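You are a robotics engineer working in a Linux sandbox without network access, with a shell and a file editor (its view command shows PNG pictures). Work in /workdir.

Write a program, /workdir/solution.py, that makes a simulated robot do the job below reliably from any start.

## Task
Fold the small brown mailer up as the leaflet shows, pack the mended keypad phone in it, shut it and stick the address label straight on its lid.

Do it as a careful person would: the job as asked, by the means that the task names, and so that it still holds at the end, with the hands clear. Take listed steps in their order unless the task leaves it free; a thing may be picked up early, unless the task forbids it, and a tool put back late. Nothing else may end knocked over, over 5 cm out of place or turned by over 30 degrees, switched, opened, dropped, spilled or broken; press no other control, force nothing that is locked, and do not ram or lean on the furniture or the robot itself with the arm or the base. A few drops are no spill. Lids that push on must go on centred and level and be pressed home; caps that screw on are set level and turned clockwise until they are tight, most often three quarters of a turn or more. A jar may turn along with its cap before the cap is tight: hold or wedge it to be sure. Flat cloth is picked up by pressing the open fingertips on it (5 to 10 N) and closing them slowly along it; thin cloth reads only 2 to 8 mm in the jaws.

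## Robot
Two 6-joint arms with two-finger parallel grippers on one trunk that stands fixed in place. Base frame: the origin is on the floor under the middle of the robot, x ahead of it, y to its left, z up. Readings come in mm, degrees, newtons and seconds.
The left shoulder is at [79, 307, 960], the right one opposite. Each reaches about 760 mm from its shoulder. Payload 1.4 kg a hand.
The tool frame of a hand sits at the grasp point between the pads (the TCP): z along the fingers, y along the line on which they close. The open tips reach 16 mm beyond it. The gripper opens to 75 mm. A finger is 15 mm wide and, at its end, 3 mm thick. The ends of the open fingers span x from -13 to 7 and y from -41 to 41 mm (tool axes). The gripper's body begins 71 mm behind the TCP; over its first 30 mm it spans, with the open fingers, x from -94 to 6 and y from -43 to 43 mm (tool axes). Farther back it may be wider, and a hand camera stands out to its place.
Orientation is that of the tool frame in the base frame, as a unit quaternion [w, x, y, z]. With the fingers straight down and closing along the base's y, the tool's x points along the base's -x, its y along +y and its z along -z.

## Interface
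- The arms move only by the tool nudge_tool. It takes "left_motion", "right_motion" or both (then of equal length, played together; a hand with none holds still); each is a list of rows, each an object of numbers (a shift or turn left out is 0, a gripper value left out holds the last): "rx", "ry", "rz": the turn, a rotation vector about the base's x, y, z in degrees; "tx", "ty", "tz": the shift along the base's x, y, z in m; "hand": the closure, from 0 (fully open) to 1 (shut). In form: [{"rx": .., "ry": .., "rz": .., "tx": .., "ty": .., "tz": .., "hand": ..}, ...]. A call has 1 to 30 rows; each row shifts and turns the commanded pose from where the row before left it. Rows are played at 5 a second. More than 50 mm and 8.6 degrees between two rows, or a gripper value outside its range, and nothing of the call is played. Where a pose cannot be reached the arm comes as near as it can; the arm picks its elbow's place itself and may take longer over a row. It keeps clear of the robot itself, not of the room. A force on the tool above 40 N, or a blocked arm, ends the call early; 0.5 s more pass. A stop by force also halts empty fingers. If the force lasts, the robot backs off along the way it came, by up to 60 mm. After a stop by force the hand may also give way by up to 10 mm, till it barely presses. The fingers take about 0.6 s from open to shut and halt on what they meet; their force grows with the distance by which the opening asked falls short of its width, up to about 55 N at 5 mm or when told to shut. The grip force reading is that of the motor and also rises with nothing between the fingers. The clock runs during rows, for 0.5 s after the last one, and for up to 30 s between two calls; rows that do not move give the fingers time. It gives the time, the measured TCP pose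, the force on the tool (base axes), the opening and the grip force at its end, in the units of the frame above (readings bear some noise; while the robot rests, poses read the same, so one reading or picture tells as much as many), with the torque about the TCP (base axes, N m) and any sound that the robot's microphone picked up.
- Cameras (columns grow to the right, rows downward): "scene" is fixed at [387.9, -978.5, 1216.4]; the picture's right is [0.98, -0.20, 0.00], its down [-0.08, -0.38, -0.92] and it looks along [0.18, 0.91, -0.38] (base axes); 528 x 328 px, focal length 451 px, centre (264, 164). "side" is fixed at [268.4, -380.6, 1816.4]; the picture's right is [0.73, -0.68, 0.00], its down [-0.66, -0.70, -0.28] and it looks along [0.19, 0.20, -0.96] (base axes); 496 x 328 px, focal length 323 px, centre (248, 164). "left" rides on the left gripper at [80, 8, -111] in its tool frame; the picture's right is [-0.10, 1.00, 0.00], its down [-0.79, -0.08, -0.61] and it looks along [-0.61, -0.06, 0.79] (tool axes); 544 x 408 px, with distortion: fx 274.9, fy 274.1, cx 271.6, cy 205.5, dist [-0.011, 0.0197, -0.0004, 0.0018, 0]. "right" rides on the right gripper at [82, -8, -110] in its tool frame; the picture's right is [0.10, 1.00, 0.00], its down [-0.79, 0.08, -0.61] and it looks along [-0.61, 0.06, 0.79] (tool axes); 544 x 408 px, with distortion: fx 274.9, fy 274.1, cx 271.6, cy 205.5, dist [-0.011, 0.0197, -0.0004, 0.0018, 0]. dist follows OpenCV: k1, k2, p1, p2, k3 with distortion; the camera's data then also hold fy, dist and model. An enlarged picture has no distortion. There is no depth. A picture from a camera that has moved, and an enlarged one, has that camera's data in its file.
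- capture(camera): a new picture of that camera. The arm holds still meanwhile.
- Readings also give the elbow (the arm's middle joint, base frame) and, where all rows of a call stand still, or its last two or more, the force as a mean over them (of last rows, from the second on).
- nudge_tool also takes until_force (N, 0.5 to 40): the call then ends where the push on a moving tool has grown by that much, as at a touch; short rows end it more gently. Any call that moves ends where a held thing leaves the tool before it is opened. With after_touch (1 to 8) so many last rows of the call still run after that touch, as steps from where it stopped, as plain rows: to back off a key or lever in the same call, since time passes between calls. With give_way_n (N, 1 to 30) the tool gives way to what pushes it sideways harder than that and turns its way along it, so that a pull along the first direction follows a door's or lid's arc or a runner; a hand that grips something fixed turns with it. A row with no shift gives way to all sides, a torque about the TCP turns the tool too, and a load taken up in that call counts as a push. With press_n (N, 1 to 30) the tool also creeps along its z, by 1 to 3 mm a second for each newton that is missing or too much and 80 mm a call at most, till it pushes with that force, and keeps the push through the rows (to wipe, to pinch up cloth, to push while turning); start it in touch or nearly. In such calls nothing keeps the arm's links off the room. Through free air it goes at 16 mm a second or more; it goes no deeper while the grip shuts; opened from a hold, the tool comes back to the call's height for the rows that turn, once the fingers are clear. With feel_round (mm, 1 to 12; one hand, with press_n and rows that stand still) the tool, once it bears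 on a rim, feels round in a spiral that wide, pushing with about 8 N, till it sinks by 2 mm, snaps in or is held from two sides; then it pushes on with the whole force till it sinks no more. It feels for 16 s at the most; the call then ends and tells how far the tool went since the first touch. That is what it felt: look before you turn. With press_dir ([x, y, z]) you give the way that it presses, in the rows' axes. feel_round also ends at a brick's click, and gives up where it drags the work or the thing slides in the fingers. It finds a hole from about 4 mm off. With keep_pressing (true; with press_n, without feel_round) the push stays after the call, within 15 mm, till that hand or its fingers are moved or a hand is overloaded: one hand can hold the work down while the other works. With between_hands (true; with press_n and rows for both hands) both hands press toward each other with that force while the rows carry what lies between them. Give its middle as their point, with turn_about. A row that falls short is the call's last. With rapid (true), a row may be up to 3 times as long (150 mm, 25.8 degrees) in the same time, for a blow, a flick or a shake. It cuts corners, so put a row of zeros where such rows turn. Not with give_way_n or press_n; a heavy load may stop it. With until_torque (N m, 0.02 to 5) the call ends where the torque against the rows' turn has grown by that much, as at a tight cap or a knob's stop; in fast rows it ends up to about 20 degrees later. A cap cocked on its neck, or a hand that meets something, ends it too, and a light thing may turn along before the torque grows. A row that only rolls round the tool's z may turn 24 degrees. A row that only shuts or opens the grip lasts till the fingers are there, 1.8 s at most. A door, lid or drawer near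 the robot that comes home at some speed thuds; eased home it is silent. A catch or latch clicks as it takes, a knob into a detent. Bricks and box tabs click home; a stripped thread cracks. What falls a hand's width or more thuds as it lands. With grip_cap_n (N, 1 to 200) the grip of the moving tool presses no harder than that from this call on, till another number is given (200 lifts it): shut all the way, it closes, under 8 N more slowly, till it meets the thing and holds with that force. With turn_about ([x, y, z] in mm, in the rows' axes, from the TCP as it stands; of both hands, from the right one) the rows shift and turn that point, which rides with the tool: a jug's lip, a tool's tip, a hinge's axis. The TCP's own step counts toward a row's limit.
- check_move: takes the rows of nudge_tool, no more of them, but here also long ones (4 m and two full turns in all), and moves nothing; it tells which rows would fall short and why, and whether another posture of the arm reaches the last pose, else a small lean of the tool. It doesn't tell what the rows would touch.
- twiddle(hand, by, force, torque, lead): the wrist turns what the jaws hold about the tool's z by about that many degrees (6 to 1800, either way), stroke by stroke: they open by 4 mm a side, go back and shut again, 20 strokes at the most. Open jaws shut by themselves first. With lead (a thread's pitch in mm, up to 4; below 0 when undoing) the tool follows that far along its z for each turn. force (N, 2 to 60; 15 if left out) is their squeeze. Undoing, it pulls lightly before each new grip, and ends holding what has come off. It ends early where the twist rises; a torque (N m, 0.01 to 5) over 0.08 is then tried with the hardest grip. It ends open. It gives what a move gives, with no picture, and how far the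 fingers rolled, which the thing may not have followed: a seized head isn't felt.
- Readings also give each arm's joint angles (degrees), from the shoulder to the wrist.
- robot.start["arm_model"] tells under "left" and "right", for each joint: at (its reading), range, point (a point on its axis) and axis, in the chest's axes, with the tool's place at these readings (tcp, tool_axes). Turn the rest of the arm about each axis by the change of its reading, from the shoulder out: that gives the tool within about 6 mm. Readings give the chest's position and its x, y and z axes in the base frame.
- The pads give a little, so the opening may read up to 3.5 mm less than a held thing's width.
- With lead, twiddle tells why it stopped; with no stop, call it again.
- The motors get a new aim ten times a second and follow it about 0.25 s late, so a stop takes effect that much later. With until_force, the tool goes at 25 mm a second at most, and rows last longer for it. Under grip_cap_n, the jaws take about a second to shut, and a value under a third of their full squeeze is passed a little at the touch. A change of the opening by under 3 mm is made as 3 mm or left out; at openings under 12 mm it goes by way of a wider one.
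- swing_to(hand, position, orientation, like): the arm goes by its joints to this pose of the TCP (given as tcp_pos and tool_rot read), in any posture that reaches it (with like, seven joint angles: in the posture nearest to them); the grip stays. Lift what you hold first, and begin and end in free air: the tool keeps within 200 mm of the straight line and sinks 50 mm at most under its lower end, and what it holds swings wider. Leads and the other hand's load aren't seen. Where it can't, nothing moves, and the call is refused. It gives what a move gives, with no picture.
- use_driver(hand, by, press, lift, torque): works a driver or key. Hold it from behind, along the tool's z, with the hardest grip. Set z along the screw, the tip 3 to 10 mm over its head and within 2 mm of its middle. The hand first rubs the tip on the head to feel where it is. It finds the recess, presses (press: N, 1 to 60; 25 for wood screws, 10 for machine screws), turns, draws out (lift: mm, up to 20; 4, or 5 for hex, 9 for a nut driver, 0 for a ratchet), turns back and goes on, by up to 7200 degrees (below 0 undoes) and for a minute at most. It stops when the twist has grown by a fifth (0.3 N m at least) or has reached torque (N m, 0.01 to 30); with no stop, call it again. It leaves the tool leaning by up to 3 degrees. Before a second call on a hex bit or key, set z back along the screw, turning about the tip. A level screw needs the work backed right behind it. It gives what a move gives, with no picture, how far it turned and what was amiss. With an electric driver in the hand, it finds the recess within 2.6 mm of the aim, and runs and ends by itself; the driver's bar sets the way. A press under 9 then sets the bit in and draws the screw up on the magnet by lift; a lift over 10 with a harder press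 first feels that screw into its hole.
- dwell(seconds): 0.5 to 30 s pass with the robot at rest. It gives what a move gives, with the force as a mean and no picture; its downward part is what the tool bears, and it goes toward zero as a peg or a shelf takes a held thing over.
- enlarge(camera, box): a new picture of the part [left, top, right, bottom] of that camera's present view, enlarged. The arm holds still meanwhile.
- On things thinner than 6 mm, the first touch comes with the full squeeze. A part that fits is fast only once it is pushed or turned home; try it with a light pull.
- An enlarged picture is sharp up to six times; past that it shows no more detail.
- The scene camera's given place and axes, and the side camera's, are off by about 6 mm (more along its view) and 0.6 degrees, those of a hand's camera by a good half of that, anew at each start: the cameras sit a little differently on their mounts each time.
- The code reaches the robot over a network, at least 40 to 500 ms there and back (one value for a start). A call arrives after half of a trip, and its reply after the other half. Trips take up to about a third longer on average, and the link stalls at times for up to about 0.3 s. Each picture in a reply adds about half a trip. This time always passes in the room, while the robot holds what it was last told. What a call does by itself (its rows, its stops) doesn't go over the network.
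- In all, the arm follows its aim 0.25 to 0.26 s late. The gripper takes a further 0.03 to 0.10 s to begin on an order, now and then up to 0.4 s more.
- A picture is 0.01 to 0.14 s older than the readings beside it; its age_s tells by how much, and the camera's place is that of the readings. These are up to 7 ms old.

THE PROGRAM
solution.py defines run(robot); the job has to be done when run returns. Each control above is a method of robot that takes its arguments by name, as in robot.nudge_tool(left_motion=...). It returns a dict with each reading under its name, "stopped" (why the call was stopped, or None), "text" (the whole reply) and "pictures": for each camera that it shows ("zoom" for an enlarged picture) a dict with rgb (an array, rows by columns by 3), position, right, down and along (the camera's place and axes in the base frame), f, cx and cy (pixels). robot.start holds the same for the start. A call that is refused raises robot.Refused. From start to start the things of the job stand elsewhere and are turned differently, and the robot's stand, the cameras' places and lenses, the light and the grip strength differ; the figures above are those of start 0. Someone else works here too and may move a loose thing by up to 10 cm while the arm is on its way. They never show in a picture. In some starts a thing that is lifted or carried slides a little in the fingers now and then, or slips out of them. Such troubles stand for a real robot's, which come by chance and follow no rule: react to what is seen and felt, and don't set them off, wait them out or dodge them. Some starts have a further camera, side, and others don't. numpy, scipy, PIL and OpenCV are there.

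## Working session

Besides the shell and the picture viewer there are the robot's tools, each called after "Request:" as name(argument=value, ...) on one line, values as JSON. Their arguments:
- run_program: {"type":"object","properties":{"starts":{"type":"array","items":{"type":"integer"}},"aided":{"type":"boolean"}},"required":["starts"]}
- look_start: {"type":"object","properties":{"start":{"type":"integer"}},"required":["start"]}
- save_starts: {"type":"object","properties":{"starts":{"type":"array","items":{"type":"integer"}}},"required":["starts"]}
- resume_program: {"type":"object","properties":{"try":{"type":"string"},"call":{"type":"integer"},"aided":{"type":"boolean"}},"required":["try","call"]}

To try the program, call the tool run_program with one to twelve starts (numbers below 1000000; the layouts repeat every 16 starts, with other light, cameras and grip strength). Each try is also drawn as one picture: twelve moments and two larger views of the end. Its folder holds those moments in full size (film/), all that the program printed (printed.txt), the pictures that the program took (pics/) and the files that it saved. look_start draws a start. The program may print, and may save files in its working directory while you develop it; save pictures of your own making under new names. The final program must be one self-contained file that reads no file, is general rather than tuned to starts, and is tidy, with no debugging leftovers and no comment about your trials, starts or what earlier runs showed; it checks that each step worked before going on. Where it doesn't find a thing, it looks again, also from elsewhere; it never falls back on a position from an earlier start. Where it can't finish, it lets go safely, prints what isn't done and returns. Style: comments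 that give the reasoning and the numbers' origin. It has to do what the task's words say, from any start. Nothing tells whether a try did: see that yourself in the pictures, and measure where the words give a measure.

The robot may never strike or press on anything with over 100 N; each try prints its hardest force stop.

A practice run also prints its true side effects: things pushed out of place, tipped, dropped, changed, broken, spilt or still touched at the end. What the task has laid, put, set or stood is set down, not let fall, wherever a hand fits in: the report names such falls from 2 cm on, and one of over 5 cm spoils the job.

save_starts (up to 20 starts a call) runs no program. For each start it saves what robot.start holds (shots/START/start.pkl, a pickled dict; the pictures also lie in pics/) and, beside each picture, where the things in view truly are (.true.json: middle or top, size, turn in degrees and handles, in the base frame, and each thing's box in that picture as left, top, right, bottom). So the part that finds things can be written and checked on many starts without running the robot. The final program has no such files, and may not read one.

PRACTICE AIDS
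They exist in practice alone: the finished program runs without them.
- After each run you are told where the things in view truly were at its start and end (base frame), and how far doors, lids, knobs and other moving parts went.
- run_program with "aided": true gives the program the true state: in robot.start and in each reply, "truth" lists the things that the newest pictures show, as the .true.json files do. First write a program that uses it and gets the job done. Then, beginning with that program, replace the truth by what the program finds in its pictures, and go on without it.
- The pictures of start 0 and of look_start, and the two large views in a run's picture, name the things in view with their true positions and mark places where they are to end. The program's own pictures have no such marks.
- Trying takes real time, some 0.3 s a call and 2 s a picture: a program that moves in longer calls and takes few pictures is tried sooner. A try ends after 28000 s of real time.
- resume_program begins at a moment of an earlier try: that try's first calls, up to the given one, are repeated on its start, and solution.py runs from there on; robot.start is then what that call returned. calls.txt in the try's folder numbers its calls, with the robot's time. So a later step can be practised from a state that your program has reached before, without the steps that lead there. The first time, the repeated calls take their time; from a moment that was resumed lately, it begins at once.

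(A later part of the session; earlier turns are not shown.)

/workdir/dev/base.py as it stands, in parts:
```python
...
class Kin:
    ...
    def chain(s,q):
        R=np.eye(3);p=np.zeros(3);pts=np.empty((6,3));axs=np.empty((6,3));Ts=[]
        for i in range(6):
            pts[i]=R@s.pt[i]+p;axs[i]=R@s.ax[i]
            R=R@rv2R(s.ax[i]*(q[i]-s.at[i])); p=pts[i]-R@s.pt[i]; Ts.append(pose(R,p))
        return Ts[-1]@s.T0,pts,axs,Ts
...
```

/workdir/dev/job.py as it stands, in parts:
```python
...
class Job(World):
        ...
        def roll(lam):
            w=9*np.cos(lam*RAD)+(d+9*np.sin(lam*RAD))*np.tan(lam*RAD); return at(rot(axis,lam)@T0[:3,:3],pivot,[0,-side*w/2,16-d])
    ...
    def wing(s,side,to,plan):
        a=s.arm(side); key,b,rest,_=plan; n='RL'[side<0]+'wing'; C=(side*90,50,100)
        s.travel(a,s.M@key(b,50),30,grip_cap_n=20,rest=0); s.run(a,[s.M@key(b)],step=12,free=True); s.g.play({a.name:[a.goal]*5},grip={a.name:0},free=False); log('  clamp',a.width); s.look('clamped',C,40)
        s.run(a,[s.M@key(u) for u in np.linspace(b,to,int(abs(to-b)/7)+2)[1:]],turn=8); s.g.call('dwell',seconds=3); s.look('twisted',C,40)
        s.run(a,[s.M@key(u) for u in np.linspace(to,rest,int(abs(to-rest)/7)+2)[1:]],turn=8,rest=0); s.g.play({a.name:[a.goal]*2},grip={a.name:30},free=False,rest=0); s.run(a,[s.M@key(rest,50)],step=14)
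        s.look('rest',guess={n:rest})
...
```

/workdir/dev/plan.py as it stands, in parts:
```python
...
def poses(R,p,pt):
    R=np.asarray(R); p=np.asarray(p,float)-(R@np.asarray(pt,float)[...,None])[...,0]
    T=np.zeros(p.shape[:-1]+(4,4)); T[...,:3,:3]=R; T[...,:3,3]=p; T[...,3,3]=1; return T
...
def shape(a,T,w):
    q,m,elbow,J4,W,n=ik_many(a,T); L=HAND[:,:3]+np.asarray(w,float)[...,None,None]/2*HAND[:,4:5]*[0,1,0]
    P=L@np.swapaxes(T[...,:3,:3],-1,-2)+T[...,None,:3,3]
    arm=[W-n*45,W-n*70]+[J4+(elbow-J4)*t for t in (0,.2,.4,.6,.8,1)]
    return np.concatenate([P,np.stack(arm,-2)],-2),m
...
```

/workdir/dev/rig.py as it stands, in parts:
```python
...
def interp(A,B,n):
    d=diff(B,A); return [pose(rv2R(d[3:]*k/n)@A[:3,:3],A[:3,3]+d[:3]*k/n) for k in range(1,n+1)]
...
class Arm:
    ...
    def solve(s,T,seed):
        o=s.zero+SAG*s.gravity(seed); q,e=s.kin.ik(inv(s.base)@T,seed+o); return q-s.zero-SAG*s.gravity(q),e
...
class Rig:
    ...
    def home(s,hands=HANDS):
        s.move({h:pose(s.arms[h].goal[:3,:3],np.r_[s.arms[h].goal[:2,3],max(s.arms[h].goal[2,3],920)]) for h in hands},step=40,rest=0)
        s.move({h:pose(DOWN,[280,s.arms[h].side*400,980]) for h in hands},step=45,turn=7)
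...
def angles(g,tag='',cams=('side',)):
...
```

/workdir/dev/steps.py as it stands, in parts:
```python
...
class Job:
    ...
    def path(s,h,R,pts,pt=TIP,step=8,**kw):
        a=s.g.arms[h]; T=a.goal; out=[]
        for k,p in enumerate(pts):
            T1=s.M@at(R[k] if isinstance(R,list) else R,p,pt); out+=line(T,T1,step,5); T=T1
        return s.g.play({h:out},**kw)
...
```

View /workdir/view/a.png

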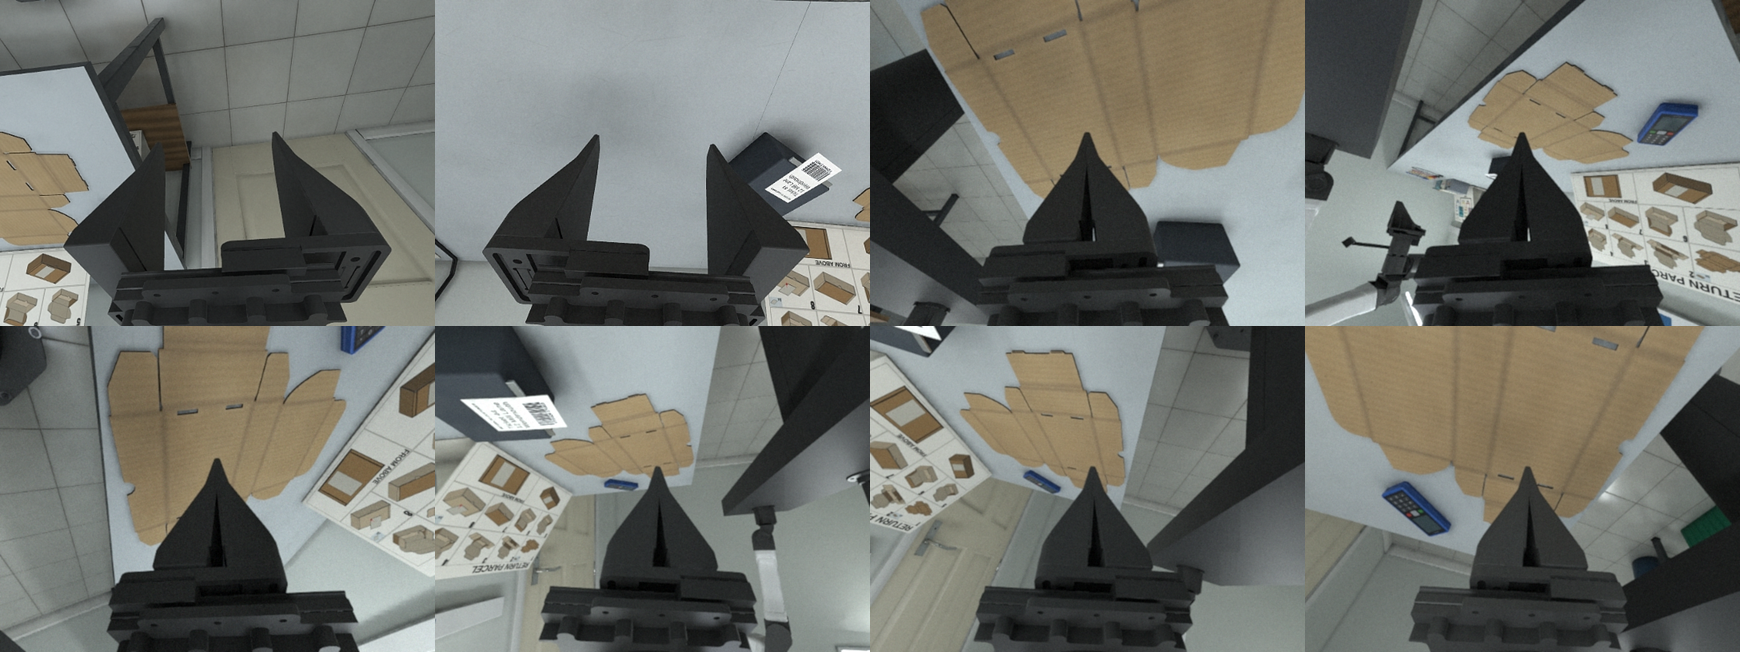

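```bash
mkdir -p /workdir/src && cd /workdir/src && cat > 10_geometry.py <<'EOF'
"""Fold the mailer, pack the phone, shut the lid and stick the address label on it.

The hand cameras first find the flat blank, whose known outline also calibrates both arms. From then on the
program goes round one loop: look at the mailer (its place and the angle of every crease), pick the first step of
the leaflet that is not yet done, plan it against a model of arms, card and surroundings, and do it. So every step
is checked by the next look, and repeated where it did not take.

Units are mm, degrees and N. A pose is a 4x4 matrix. The mailer's frame has its origin in the middle of the base's
upper face, X to the right wall, Y to the back wall and Z up. "side" is +1 for right and -1 for left.
"""
import cv2
import numpy as np
from scipy.optimize import least_squares
from scipy.spatial import cKDTree
from scipy.spatial.transform import Rotation

RAD = np.pi / 180
EX, EY, EZ = np.eye(3)
TABLE = 740.0  # height of the bench, as the fixed cameras see it; the calibration refers both arms to it
CARD = 3.0  # thickness of the card


class Failed(Exception):
    """A step cannot be planned, or did not go as planned."""


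# ---------------------------------------------------------------------------------------------------- geometry
def unit(v):
    v = np.asarray(v, float)
    return v / (np.linalg.norm(v, axis=-1, keepdims=True) + 1e-12)


def sin(degrees):
    return np.sin(np.radians(degrees))


def cos(degrees):
    return np.cos(np.radians(degrees))


def wrap(degrees):
    return (degrees + 180) % 360 - 180


def from_rotvec(v):
    return cv2.Rodrigues(np.asarray(v, float))[0]


def rot(axis, degrees):
    return from_rotvec(unit(axis) * degrees * RAD)


def pose(R=None, p=(0, 0, 0)):
    T = np.eye(4)
    T[:3, 3] = p
    if R is not None:
        T[:3, :3] = R
    return T


def level(x, y, yaw, z=TABLE + CARD):
    """Pose of something that lies level; by default at the height of the mailer's frame."""
    return pose(rot(EZ, yaw), (x, y, z))


def xy_yaw(T):
    return np.array([T[0, 3], T[1, 3], np.arctan2(T[1, 0], T[0, 0]) / RAD])


def inv(T):
    return pose(T[:3, :3].T, -T[:3, :3].T @ T[:3, 3])


def apply(T, points):
    return np.asarray(points, float) @ T[:3, :3].T + T[:3, 3]


def shift(T, by):
    return pose(T[:3, :3], T[:3, 3] + by)


def about(point, axis, degrees):
    """The turn about a line."""
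    R = rot(axis, degrees)
    return pose(R, point - R @ np.asarray(point, float))


def diff(A, B):
    """Shift and rotation vector (radians) that lead from B to A."""
    return np.r_[A[:3, 3] - B[:3, 3], Rotation.from_matrix(A[:3, :3] @ B[:3, :3].T).as_rotvec()]


def line(A, B, step=30, turn=6):
    """Poses from after A up to B, at most step and turn apart."""
    d = diff(B, A)
    n = int(np.ceil(max(1, np.linalg.norm(d[:3]) / step, np.linalg.norm(d[3:]) / RAD / turn)))
    return [pose(from_rotvec(d[3:] * k / n) @ A[:3, :3], A[:3, 3] + d[:3] * k / n) for k in range(1, n + 1)]


def axes(z, x):
    """The rotation with this z axis and an x axis as near to x as can be."""
    z = unit(z)
    x = unit(x - z * np.dot(x, z))
    return np.stack([x, np.cross(z, x), z], 1)


def between(table, u):
    """The row u of a table of key values; a fractional u lies between two rows."""
    return np.array([np.interp(u, np.arange(len(table)), column) for column in np.transpose(table)])


def mirrored(half):
    """A whole outline from its right half."""
    return np.array(list(half) + [(-x, y) for x, y in half[::-1] if x], float)


def rectangle(length, width):
    return np.array([(1, -1), (1, 1), (-1, 1), (-1, -1)]) * (length / 2, width / 2)


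def lifted(points, z=0.0):
    points = np.asarray(points, float)
    return np.concatenate([points, np.full(points.shape[:-1] + (1,), z)], -1)


def edge_samples(outline, step):
    """Points along an anticlockwise outline, and the way it runs at each."""
    points, along = [], []
    for a, b in zip(outline, np.roll(outline, -1, 0)):
        length = np.linalg.norm(b - a)
        n = max(1, int(length / step)) * (length >= 5)
        points += [a + (b - a) * (k + 0.5) / n for k in range(n)]
        along += [(b - a) / length] * n
    return lifted(points), lifted(along)


class Outline:
    """A flat shape with a table of the distance to its edge (below 0 inside), at 1 mm."""
    MARGIN = 70

    def __init__(self, points):
        self.points = np.array(points, float)
        self.low = np.floor(self.points.min(0)) - self.MARGIN
        size = np.ceil(self.points.max(0) + self.MARGIN - self.low).astype(int)
        mask = np.zeros(size[::-1] * 2, np.uint8)
        cv2.fillPoly(mask, [np.int32((self.points - self.low) * 32)], 1, shift=4)
        inside, outside = (cv2.distanceTransform(m, cv2.DIST_L2, cv2.DIST_MASK_PRECISE) for m in (mask, 1 - mask))
        self.field = (outside - inside)[::2, ::2].T / 2

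    def distance(self, p):
        i, j = (np.clip(np.rint(p[..., k] - self.low[k]), 0, self.field.shape[k] - 1).astype(int) for k in (0, 1))
        return self.field[i, j]
EOF
cat > 20_card.py <<'EOF'


# ---------------------------------------------------------------------------------------------------- the mailer
# The cut of the blank, measured in pictures taken from straight above: its right half, from the thumb notch in the
# front wall round to the middle of the tuck flap.
BLANK = mirrored([
    (0, -91.1), (5.6, -92.6), (9.6, -96.6), (11.1, -102), (90.8, -102), (90.8, -100), (114, -98.4), (140, -84.4),
    (140, -60.5), (137, -57.3), (137, -55.1), (142, -55.1), (142, -51.6), (194.3, -48.5), (194.3, -38),
    (196.4, -36.5), (196.4, -20.5), (194.3, -19), (194.3, 19), (196.4, 20.5), (196.4, 36.5), (194.3, 38),
    (194.3, 48.5), (142, 51.6), (142, 55.1), (137, 55.1), (137, 57.3), (140, 60.5), (140, 84.4), (114, 98.4),
    (90.8, 100), (90.8, 101.5), (83, 101.5), (83, 105.5), (89, 106.8), (100, 113.9), (109.6, 126.3), (116.4, 139.3),
    (121, 149.3), (121, 186.5), (82.4, 200.2), (82.4, 206.3), (77.5, 206.3), (77.5, 228.5), (75.2, 235.8),
    (70.8, 242), (64.6, 246.2), (57.5, 248.4), (0, 248.4)])
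LETTER = {1: "R", -1: "L"}


class Panel:
    """A stiff part of the blank. It hangs on its parent by a crease through `hinge`, and lies toward `outward`."""

    def __init__(self, parent, hinge, outward, points):
        self.parent, self.outline = parent, Outline(points)
        self.hinge = np.array([*hinge, -CARD / 2])
        self.axis = np.array([outward[1], -outward[0], 0.0])


def cut_panels():
    """Parents come before their children. A crease reads 0 when flat and 90 when folded up."""
    panels = {
        "base": Panel(None, (0, 0), (0, 1), rectangle(186, 108)),
        "front": Panel("base", (0, -54), (0, -1), mirrored([(0, -91), (8, -94), (11, -102), (90.8, -102), (90.8, -54)])),
        "back": Panel("base", (0, 54), (0, 1), mirrored([(90.8, 54), (90.8, 101.7)])),
        "lid": Panel("back", (0, 102), (0, 1), mirrored([(82.4, 102), (82.4, 206.5)])),
        "tuck": Panel("lid", (0, 207), (0, 1), mirrored(
            [(77.5, 207), (77.5, 228.5), (75.2, 235.8), (70.8, 242), (64.6, 246.2), (57.5, 248.4)]))}
    ear = [(90, 57.3), (137, 57.3), (140, 60.5), (140, 84.4), (114, 98.4), (90, 100)]
    # On either side: front and back ear, outer wall, wall top, inner wall with its two tabs, and the lid's wing.
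    halves = {
        "fear": ("front", 90, [(x, -y) for x, y in ear[::-1]]),
        "bear": ("back", 90, ear),
        "out": ("base", 93, [(93, -55.1), (141, -55.1), (141, 55.1), (93, 55.1)]),
        "top": ("out", 141, [(141, -51.6), (148, -51.3), (148, 51.3), (141, 51.6)]),
        "in": ("top", 148, [(148, -51.3), (194.3, -48.5), (194.3, -38), (196.4, -36.5), (196.4, -20.5), (194.3, -19),
                            (194.3, 19), (196.4, 20.5), (196.4, 36.5), (194.3, 38), (194.3, 48.5), (148, 51.3)]),
        "wing": ("lid", 82, [(82, 105.5), (89, 106.8), (100, 113.9), (109.6, 126.3), (116.4, 139.3), (121, 149.3),
                             (121, 186.5), (82, 200.2)])}
    for side, letter in LETTER.items():
        for name, (parent, x, points) in halves.items():
            panels[letter + name] = Panel(letter + parent if parent in halves else parent, (side * x, 0), (side, 0),
                                          [(side * a, b) for a, b in points[::side]])
    return panels


PANELS = cut_panels()
CREASES = list(PANELS)[1:]


def frames(angles):
    """For each panel, the pose that takes a point of the flat blank to the mailer's frame.

    The angle "tilt" rocks the whole mailer about the front crease.
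    """
    out = {"base": about((0, -54, -CARD), EX, angles.get("tilt", 0))}
    for name in CREASES:
        panel = PANELS[name]
        out[name] = out[panel.parent] @ about(panel.hinge, panel.axis, angles.get(name, 0))
    return out
EOF
cat > 30_arm.py <<'EOF'


# ---------------------------------------------------------------------------------------------------- the arms
HANDS = {-1: "left", 1: "right"}
JOINTS = [0, 1, 3, 4, 5, 6]  # the third of the seven readings belongs to no joint
OPEN = 75.0
TIP = np.array([0, 0, 16.0])  # the point between the fingertips, in the tool's frame
# What the joints do under load, from the readings beside camera poses: the servo's stiffness (N m per radian), the
# give of the link that no reading shows (radians per N m), its slack, and the lag that friction usually causes.
SERVO = np.array([80, 80, 80, 10, 10, 10.0])
GIVE = np.array([0, 0.045, -0.07, 0.72, 0.85, 0]) * RAD
SLACK = np.array([-0.165, -0.07, -0.04, -0.02, -0.06, -0.03]) * RAD
FRICTION = np.array([0.2, 1.0, 0.95, 0.75, 0.7, 0.6]) * RAD
MASSES = np.array([1.47, 0.98, 0.47, 0.40, 0.55])  # kg: upper arm, forearm, two wrist links, gripper
SHOULDER_TILT = -0.9  # both shoulder mounts nod by about this much


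def place(R, p, point=TIP):
    """Tool poses with the rotations R that put a point of the tool at p. Takes whole arrays."""
    R = np.asarray(R)
    p = np.asarray(p, float) - (R @ np.asarray(point, float)[..., None])[..., 0]
    T = np.zeros(p.shape[:-1] + (4, 4))
    T[..., :3, :3], T[..., :3, 3], T[..., 3, 3] = R, p, 1
    return T


def read_pose(reply, hand):
    w, x, y, z = reply[hand + "_tool_rot"]
    return pose(Rotation.from_quat([x, y, z, w]).as_matrix(), reply[hand + "_tcp_pos"])


def camera_pose(picture):
    R = np.stack([picture["right"], picture["down"], picture["along"]], 1)
    return pose(Rotation.from_matrix(R).as_matrix(), picture["position"])


class Chain:
    """The arm as its readings see it. Joint angles are in radians."""

    def __init__(self, model, chest):
        self.home = np.radians(model["at"])[JOINTS]
        self.limits = np.radians(model["range"])[JOINTS]
        self.points = np.array(model["point"])[JOINTS] + chest
        self.axes = unit(np.array(model["axis"])[JOINTS])
        R = Rotation.from_matrix(np.array(model["tool_axes"]).T).as_matrix()
        self.tool = pose(R, np.array(model["tcp"]) + chest)

    def links(self, q):
        """The tool's pose, and a point on each joint's axis and its direction."""
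        R, p, points, directions = np.eye(3), np.zeros(3), np.empty((6, 3)), np.empty((6, 3))
        for i in range(6):
            points[i], directions[i] = R @ self.points[i] + p, R @ self.axes[i]
            R = R @ from_rotvec(self.axes[i] * (q[i] - self.home[i]))
            p = points[i] - R @ self.points[i]
        return pose(R, p) @ self.tool, points, directions

    def forward(self, q):
        return self.links(q)[0]

    def jacobian(self, q):
        T, points, directions = self.links(q)
        return T, np.vstack([np.cross(directions, T[:3, 3] - points).T, directions.T])

    def inverse(self, T, q, limited=True):
        """Joint angles for T, from q on, and the mm that they fall short (a radian counts as 200 mm)."""
        weights = np.array([1, 1, 1, 200, 200, 200.0])
        for _ in range(40):
            now, J = self.jacobian(q)
            error, J = diff(T, now) * weights, J * weights[:, None]
            if np.abs(error).max() < 0.01:
                break
            step = np.linalg.solve(J.T @ J + 10 * np.eye(6), J.T @ error)
            q = q + step * min(1, 0.4 / np.abs(step).max())
            q = np.clip(q, *self.limits.T) if limited else q
        return q, np.linalg.norm(error)


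class Arm:
    """One soft arm: where its tool truly is, and what to command so that it gets somewhere and pushes there.

    A joint stops short of its command by its friction, and gives way to a load like a spring. Both are added to
    the commands beforehand, which makes the arm exact in free air and lets it press with a chosen force.
    """

    def __init__(self, side, start):
        self.side, self.name = side, HANDS[side]
        self.chain = Chain(start["arm_model"][self.name], np.round(start["chest position"], -1))
        self.read(start)
        self.command_q = self.q.copy()
        self.nominal_mount = inv(read_pose(start, self.name)) @ camera_pose(start["pictures"][self.name])
        self.offset, self.friction = np.zeros(6), FRICTION.copy()
        self.doubt = np.tile(np.diag([0.15, 0.3]) ** 2 * RAD ** 2, (6, 1, 1))  # of offset and friction
        self.opening, self.load, self.travelled = OPEN, np.zeros(9), np.zeros(6)
        self.calibrate(np.eye(18)[16] * SHOULDER_TILT)
        self.restart(start)

    def calibrate(self, x):
        """x: six joint zeros, shift and turn of the camera's mount, shift and turn of the shoulder."""
        shoulder = pose(None, self.chain.points[0])
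        self.zero = x[:6] * RAD
        self.mount = self.nominal_mount @ pose(from_rotvec(x[9:12] * RAD), x[6:9])
        self.base = shoulder @ pose(from_rotvec(x[15:18] * RAD), x[12:15]) @ inv(shoulder)
        self.goal, self.goal_q = self.pose(), self.q.copy()

    def read(self, reply):
        rough = np.radians(reply[self.name + "_joint angles"])[JOINTS]
        self.q = self.chain.inverse(read_pose(reply, self.name), rough, limited=False)[0]
        self.width = reply[self.name + "_width"]

    def restart(self, reply):
        """After a stop, the robot takes the place it has reached for its command, though not exactly."""
        self.command, self.command_q = read_pose(reply, self.name), self.q.copy()
        self.goal, self.goal_q = self.pose(), self.q.copy()
        self.heading, self.adrift = np.zeros(6), True

    def gravity(self, q):
        T, points, directions = self.chain.links(q)
        centres = np.array([points[1:3].mean(0), points[2:4].mean(0), points[4], points[5], apply(T, (-45, 0, -110))])
        borne = MASSES * (np.arange(1, 6) >= np.arange(6)[:, None])
        lever = ((centres - points[:, None]) * borne[..., None]).sum(1) / 1000
        return -9.81 * (directions[:, 0] * lever[:, 1] - directions[:, 1] * lever[:, 0])

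    def friction_at(self, q):
        """The shoulder's friction grows with the weight it bears."""
        return self.friction + np.eye(6)[1] * 0.13 * RAD * (abs(self.gravity(q)[1]) - 7)

    def bent(self):
        """The joint angles with the give and slack that the readings miss."""
        lag, friction = self.command_q - self.q, self.friction_at(self.q)
        torque = SERVO * (lag - self.offset - np.clip(lag - self.offset, -friction, friction))
        return self.q + GIVE * (self.gravity(self.q) - torque) + SLACK * np.clip(lag / FRICTION, -1, 1)

    def pose(self):
        return self.base @ self.chain.forward(self.bent() + self.zero)

    def compliance(self, point):
        """How far a point of the tool gives way, in mm per N."""
        T, J = self.chain.jacobian(self.q)
        moves = J[:3] + np.cross(J[3:].T, T[:3, :3] @ point).T
        return moves @ np.diag(1 / SERVO + GIVE) @ moves.T / 1000

    def plan(self, path, loads):
        """The poses to command for a path of true poses. A load is force, point of the tool, and torque (N mm)."""
        q, resting, heading, travelled, commands = self.goal_q, self.q, self.heading, np.zeros(6), []
        for T, load in zip(path, loads):
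            q, short = self.chain.inverse(inv(self.base) @ T, q + self.zero + GIVE * self.gravity(q))
            if short > 15:
                raise Failed(f"the {self.name} arm does not reach")
            q = q - self.zero - GIVE * self.gravity(q)
            step = q - resting
            moving = np.abs(step) > 0.12 * RAD
            travelled = np.where(moving & (np.sign(step) != heading), 0, travelled) + np.abs(step) * moving
            heading, resting = np.where(moving, np.sign(step), heading), np.where(moving, q, resting)
            wrench = np.r_[load[:3], np.cross(T[:3, :3] @ load[3:6], load[:3]) + load[6:]]
            spring = self.chain.jacobian(q)[1].T @ wrench / 1000 * (1 / SERVO + GIVE)
            commands.append(q + self.offset + heading * (0.9 * self.friction_at(q) - SLACK) + spring)
        state = dict(goal=path[-1], goal_q=q, heading=heading, travelled=travelled, load=loads[-1], command_q=commands[-1])
        return [self.chain.forward(c) for c in commands], state

    def learn(self):
        """After a move through free air, a Kalman filter per joint updates its offset and its friction."""
        lag = self.command_q - self.q - self.offset - self.heading * self.friction_at(self.q)
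        self.doubt += np.diag([0.12 if self.adrift else 0.04, 0.03]) ** 2 * RAD ** 2
        for i in np.flatnonzero(self.travelled > 0.8 * RAD):
            seen = np.array([1, self.heading[i]])
            gain = self.doubt[i] @ seen / (seen @ self.doubt[i] @ seen + (0.2 * RAD) ** 2)
            self.offset[i] += gain[0] * np.clip(lag[i], -RAD, RAD)
            self.friction[i] += gain[1] * np.clip(lag[i], -RAD, RAD)
            self.doubt[i] -= np.outer(gain, seen @ self.doubt[i])


def load(force, point=TIP, torque=(0, 0, 0)):
    """What a point of the tool is to exert."""
    return np.r_[force, point, torque].astype(float)


def padded(values, n):
    values = list(values)
    return values + values[-1:] * (n - len(values))


class Rig:
    """Both arms behind the robot's calls."""

    def __init__(self, robot):
        self.robot = robot
        self.arms = {side: Arm(side, robot.start) for side in HANDS}
        self.stopped, self.heard = None, ""

    def call(self, name, **arguments):
        reply = getattr(self.robot, name)(**arguments)
        dev_call(self, name, reply)  #DEV
        if "left_tcp_pos" in reply:
            for arm in self.arms.values():
                arm.read(reply)
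        return reply

    def play(self, moves, rest=1, free=False, cap=None, resumes=4):
        """moves: arm -> (true poses, openings, loads), one row each; shorter lists hold their last value."""
        n = max(len(path) for path, _, _ in moves.values())
        moves = {arm: [padded(values, n) for values in move] for arm, move in moves.items()}
        plans = {arm: arm.plan(path, loads) for arm, (path, _, loads) in moves.items()}
        rows, source = {arm: [] for arm in moves}, []
        for k in range(n):
            steps = {arm: diff(plan[k], plan[k - 1] if k else arm.command) for arm, (plan, _) in plans.items()}
            parts = int(np.ceil(max(max(1, np.linalg.norm(d[:3]) / 49, np.linalg.norm(d[3:]) / RAD / 8.5)
                                    for d in steps.values())))  # a row may have 50 mm and 8.6 degrees
            source += [k] * parts
            for arm, d in steps.items():
                row = np.r_[d[:3] / parts / 1000, d[3:] / RAD / parts, np.clip(1 - moves[arm][1][k] / OPEN, 0, 1)]
                rows[arm] += [dict(zip(("tx", "ty", "tz", "rx", "ry", "rz", "hand"), row.tolist()))] * parts
        source += [n - 1] * rest
        for arm, (plan, state) in plans.items():
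            vars(arm).update(state, command=plan[-1], opening=moves[arm][1][-1])
            rows[arm] += [{"hand": rows[arm][-1]["hand"]}] * rest
        options, self.heard = {} if cap is None else {"grip_cap_n": cap}, ""
        for first in range(0, len(source), 30):
            reply = self.call("nudge_tool", **{a.name + "_motion": rows[a][first:first + 30] for a in moves}, **options)
            self.stopped, self.heard = reply["stopped"], self.heard + reply["text"]
            if self.stopped:
                # A stop lets go of both arms' commands, also of an arm that only stood and pressed.
                for arm in self.arms.values():
                    if arm not in moves and arm.load[:3].any():
                        moves[arm] = [[arm.goal] * n, [arm.opening] * n, [arm.load] * n]
                    arm.restart(reply)
                # Card that slips off a finger counts as a thing lost, but is no reason to stop folding.
                if "left the tool" in self.stopped and resumes:
                    row = [int(word) for word in self.stopped.split() if word.isdigit()][:1] or [1]
                    k = source[min(first + row[0], len(source)) - 1]
                    left = {arm: [values[k:] for values in move] for arm, move in moves.items()}
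                    self.play(left, rest, False, cap, resumes - 1)
                return
        if free:
            for arm in moves:
                arm.learn()

    def swing(self, arm, T):
        """Go to a read pose by the joints. This also makes the robot's command exactly known again."""
        x, y, z, w = Rotation.from_matrix(T[:3, :3]).as_quat().tolist()
        like = np.insert(np.degrees(arm.q), 2, 0).tolist()
        self.call("swing_to", hand=arm.name, position=T[:3, 3].tolist(), orientation=[w, x, y, z], like=like)
        arm.command, arm.command_q = T, arm.chain.inverse(T, arm.q, limited=False)[0]
        arm.offset, arm.heading, arm.adrift = np.zeros(6), np.zeros(6), False
        arm.doubt[:, 0], arm.doubt[:, :, 0], arm.doubt[:, 0, 0] = 0, 0, (0.15 * RAD) ** 2
        arm.goal, arm.goal_q = arm.pose(), arm.q.copy()

    def dwell(self, seconds):
        self.call("dwell", seconds=seconds)
EOF
cd /workdir; python3 - <<'EOF'
import pickle,numpy as np
np.set_printoptions(precision=1,suppress=True,linewidth=200)
ms=[pickle.load(open(f'shots/{s}/start.pkl','rb')) for s in range(16)]
for st in ms: print(st['chest position'],st['left_tcp_pos'],st['right_tcp_pos'],st['left_joint angles'][-1])
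m=ms[0]['arm_model']['left']; print({k:np.round(v,1).tolist() for k,v in m.items() if not isinstance(v,str)})
print(max(np.abs(np.array(st['arm_model'][h]['point'])-ms[0]['arm_model'][h]['point']).max() for st in ms for h in('left','right')))
EOF
grep -h "note" runs/0[456]*/log.txt | sed 's/note#[0-9]*//' | cut -c1-200 | sort | uniq -c | sort -rn | head -8
```

```text
[-0.0, -0.1, 959.9] [299.2, 403.9, 1004.8] [214.1, -511.4, 999.8] -19.4
[0.1, -0.0, 960.0] [323.6, 73.5, 957.4] [301.4, -139.7, 1002.3] 35.4
[0.3, 0.1, 959.9] [357.4, 170.5, 954.7] [255.4, -94.5, 1012.1] 20.7
[0.1, -0.0, 960.0] [267.5, 60.9, 955.8] [311.5, -242.7, 1005.3] 43.4
[-0.0, 0.3, 960.2] [292.6, 560.1, 954.5] [351.4, -482.5, 956.2] -42.5
[-0.0, -0.1, 959.9] [266.5, 64.7, 992.3] [247.4, -488.3, 1008.0] 42.9
[-0.1, 0.0, 959.9] [251.9, 477.3, 975.1] [273.6, -448.6, 979.1] -36.1
[-0.1, 0.1, 960.0] [303.6, 546.8, 954.6] [265.8, -60.9, 989.0] -40.1
[0.0, 0.0, 960.1] [321.5, 231.6, 992.3] [353.9, -478.9, 954.5] 12.6
[-0.1, -0.0, 959.8] [307.7, 249.7, 953.9] [270.6, -29.1, 976.4] 9.6
[-0.2, 0.0, 960.1] [256.5, 472.8, 952.3] [268.6, -457.4, 953.1] -34.9
[-0.1, -0.0, 960.1] [242.4, 484.8, 1015.1] [282.5, -438.0, 1012.5] -38.4
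[0.1, 0.0, 959.8] [258.1, 472.7, 989.1] [333.2, -512.5, 956.5] -34.7
[0.1, 0.0, 960.1] [350.6, 184.0, 955.3] [352.6, -175.0, 954.9] 19.1
[-0.0, -0.0, 959.9] [271.6, 27.9, 978.1] [276.3, -186.9, 1011.2] 46.3
[0.0, 0.1, 959.9] [309.2, 245.2, 1024.9] [320.4, -84.1, 955.3] 10.0
      6    stopped in row 2 (left hand): the held thing left the tool; the commanded pose is now the measured one
      3    stopped in row 6 (right hand): the held thing left the tool; the commanded pose is now the measured one
      3    stopped in row 2 (right hand): the held thing left the tool; the commanded pose is now the measured one
      2    stopped in row 6 (left hand): the held thing left the tool; the commanded pose is now the measured one
      2    heard: click, click
      1    the left forearm leant on something, up to 8 N
      1    the left forearm leant on something, up to 6 N
      1    the left forearm leant on something, up to 5 NTraceback (most recent call last):
  File "<stdin>", line 5, in <module>
    return _wrapfunc(a, 'round', decimals=decimals, out=out)
    return _wrapit(obj, method, *args, **kwds)
    result = getattr(arr, method)(*args, **kwds)
numpy._core._exceptions._UFuncOutputCastingError: Cannot cast ufunc 'multiply' output from dtype('float64') to dtype('bool') with casting rule 'same_kind'
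```

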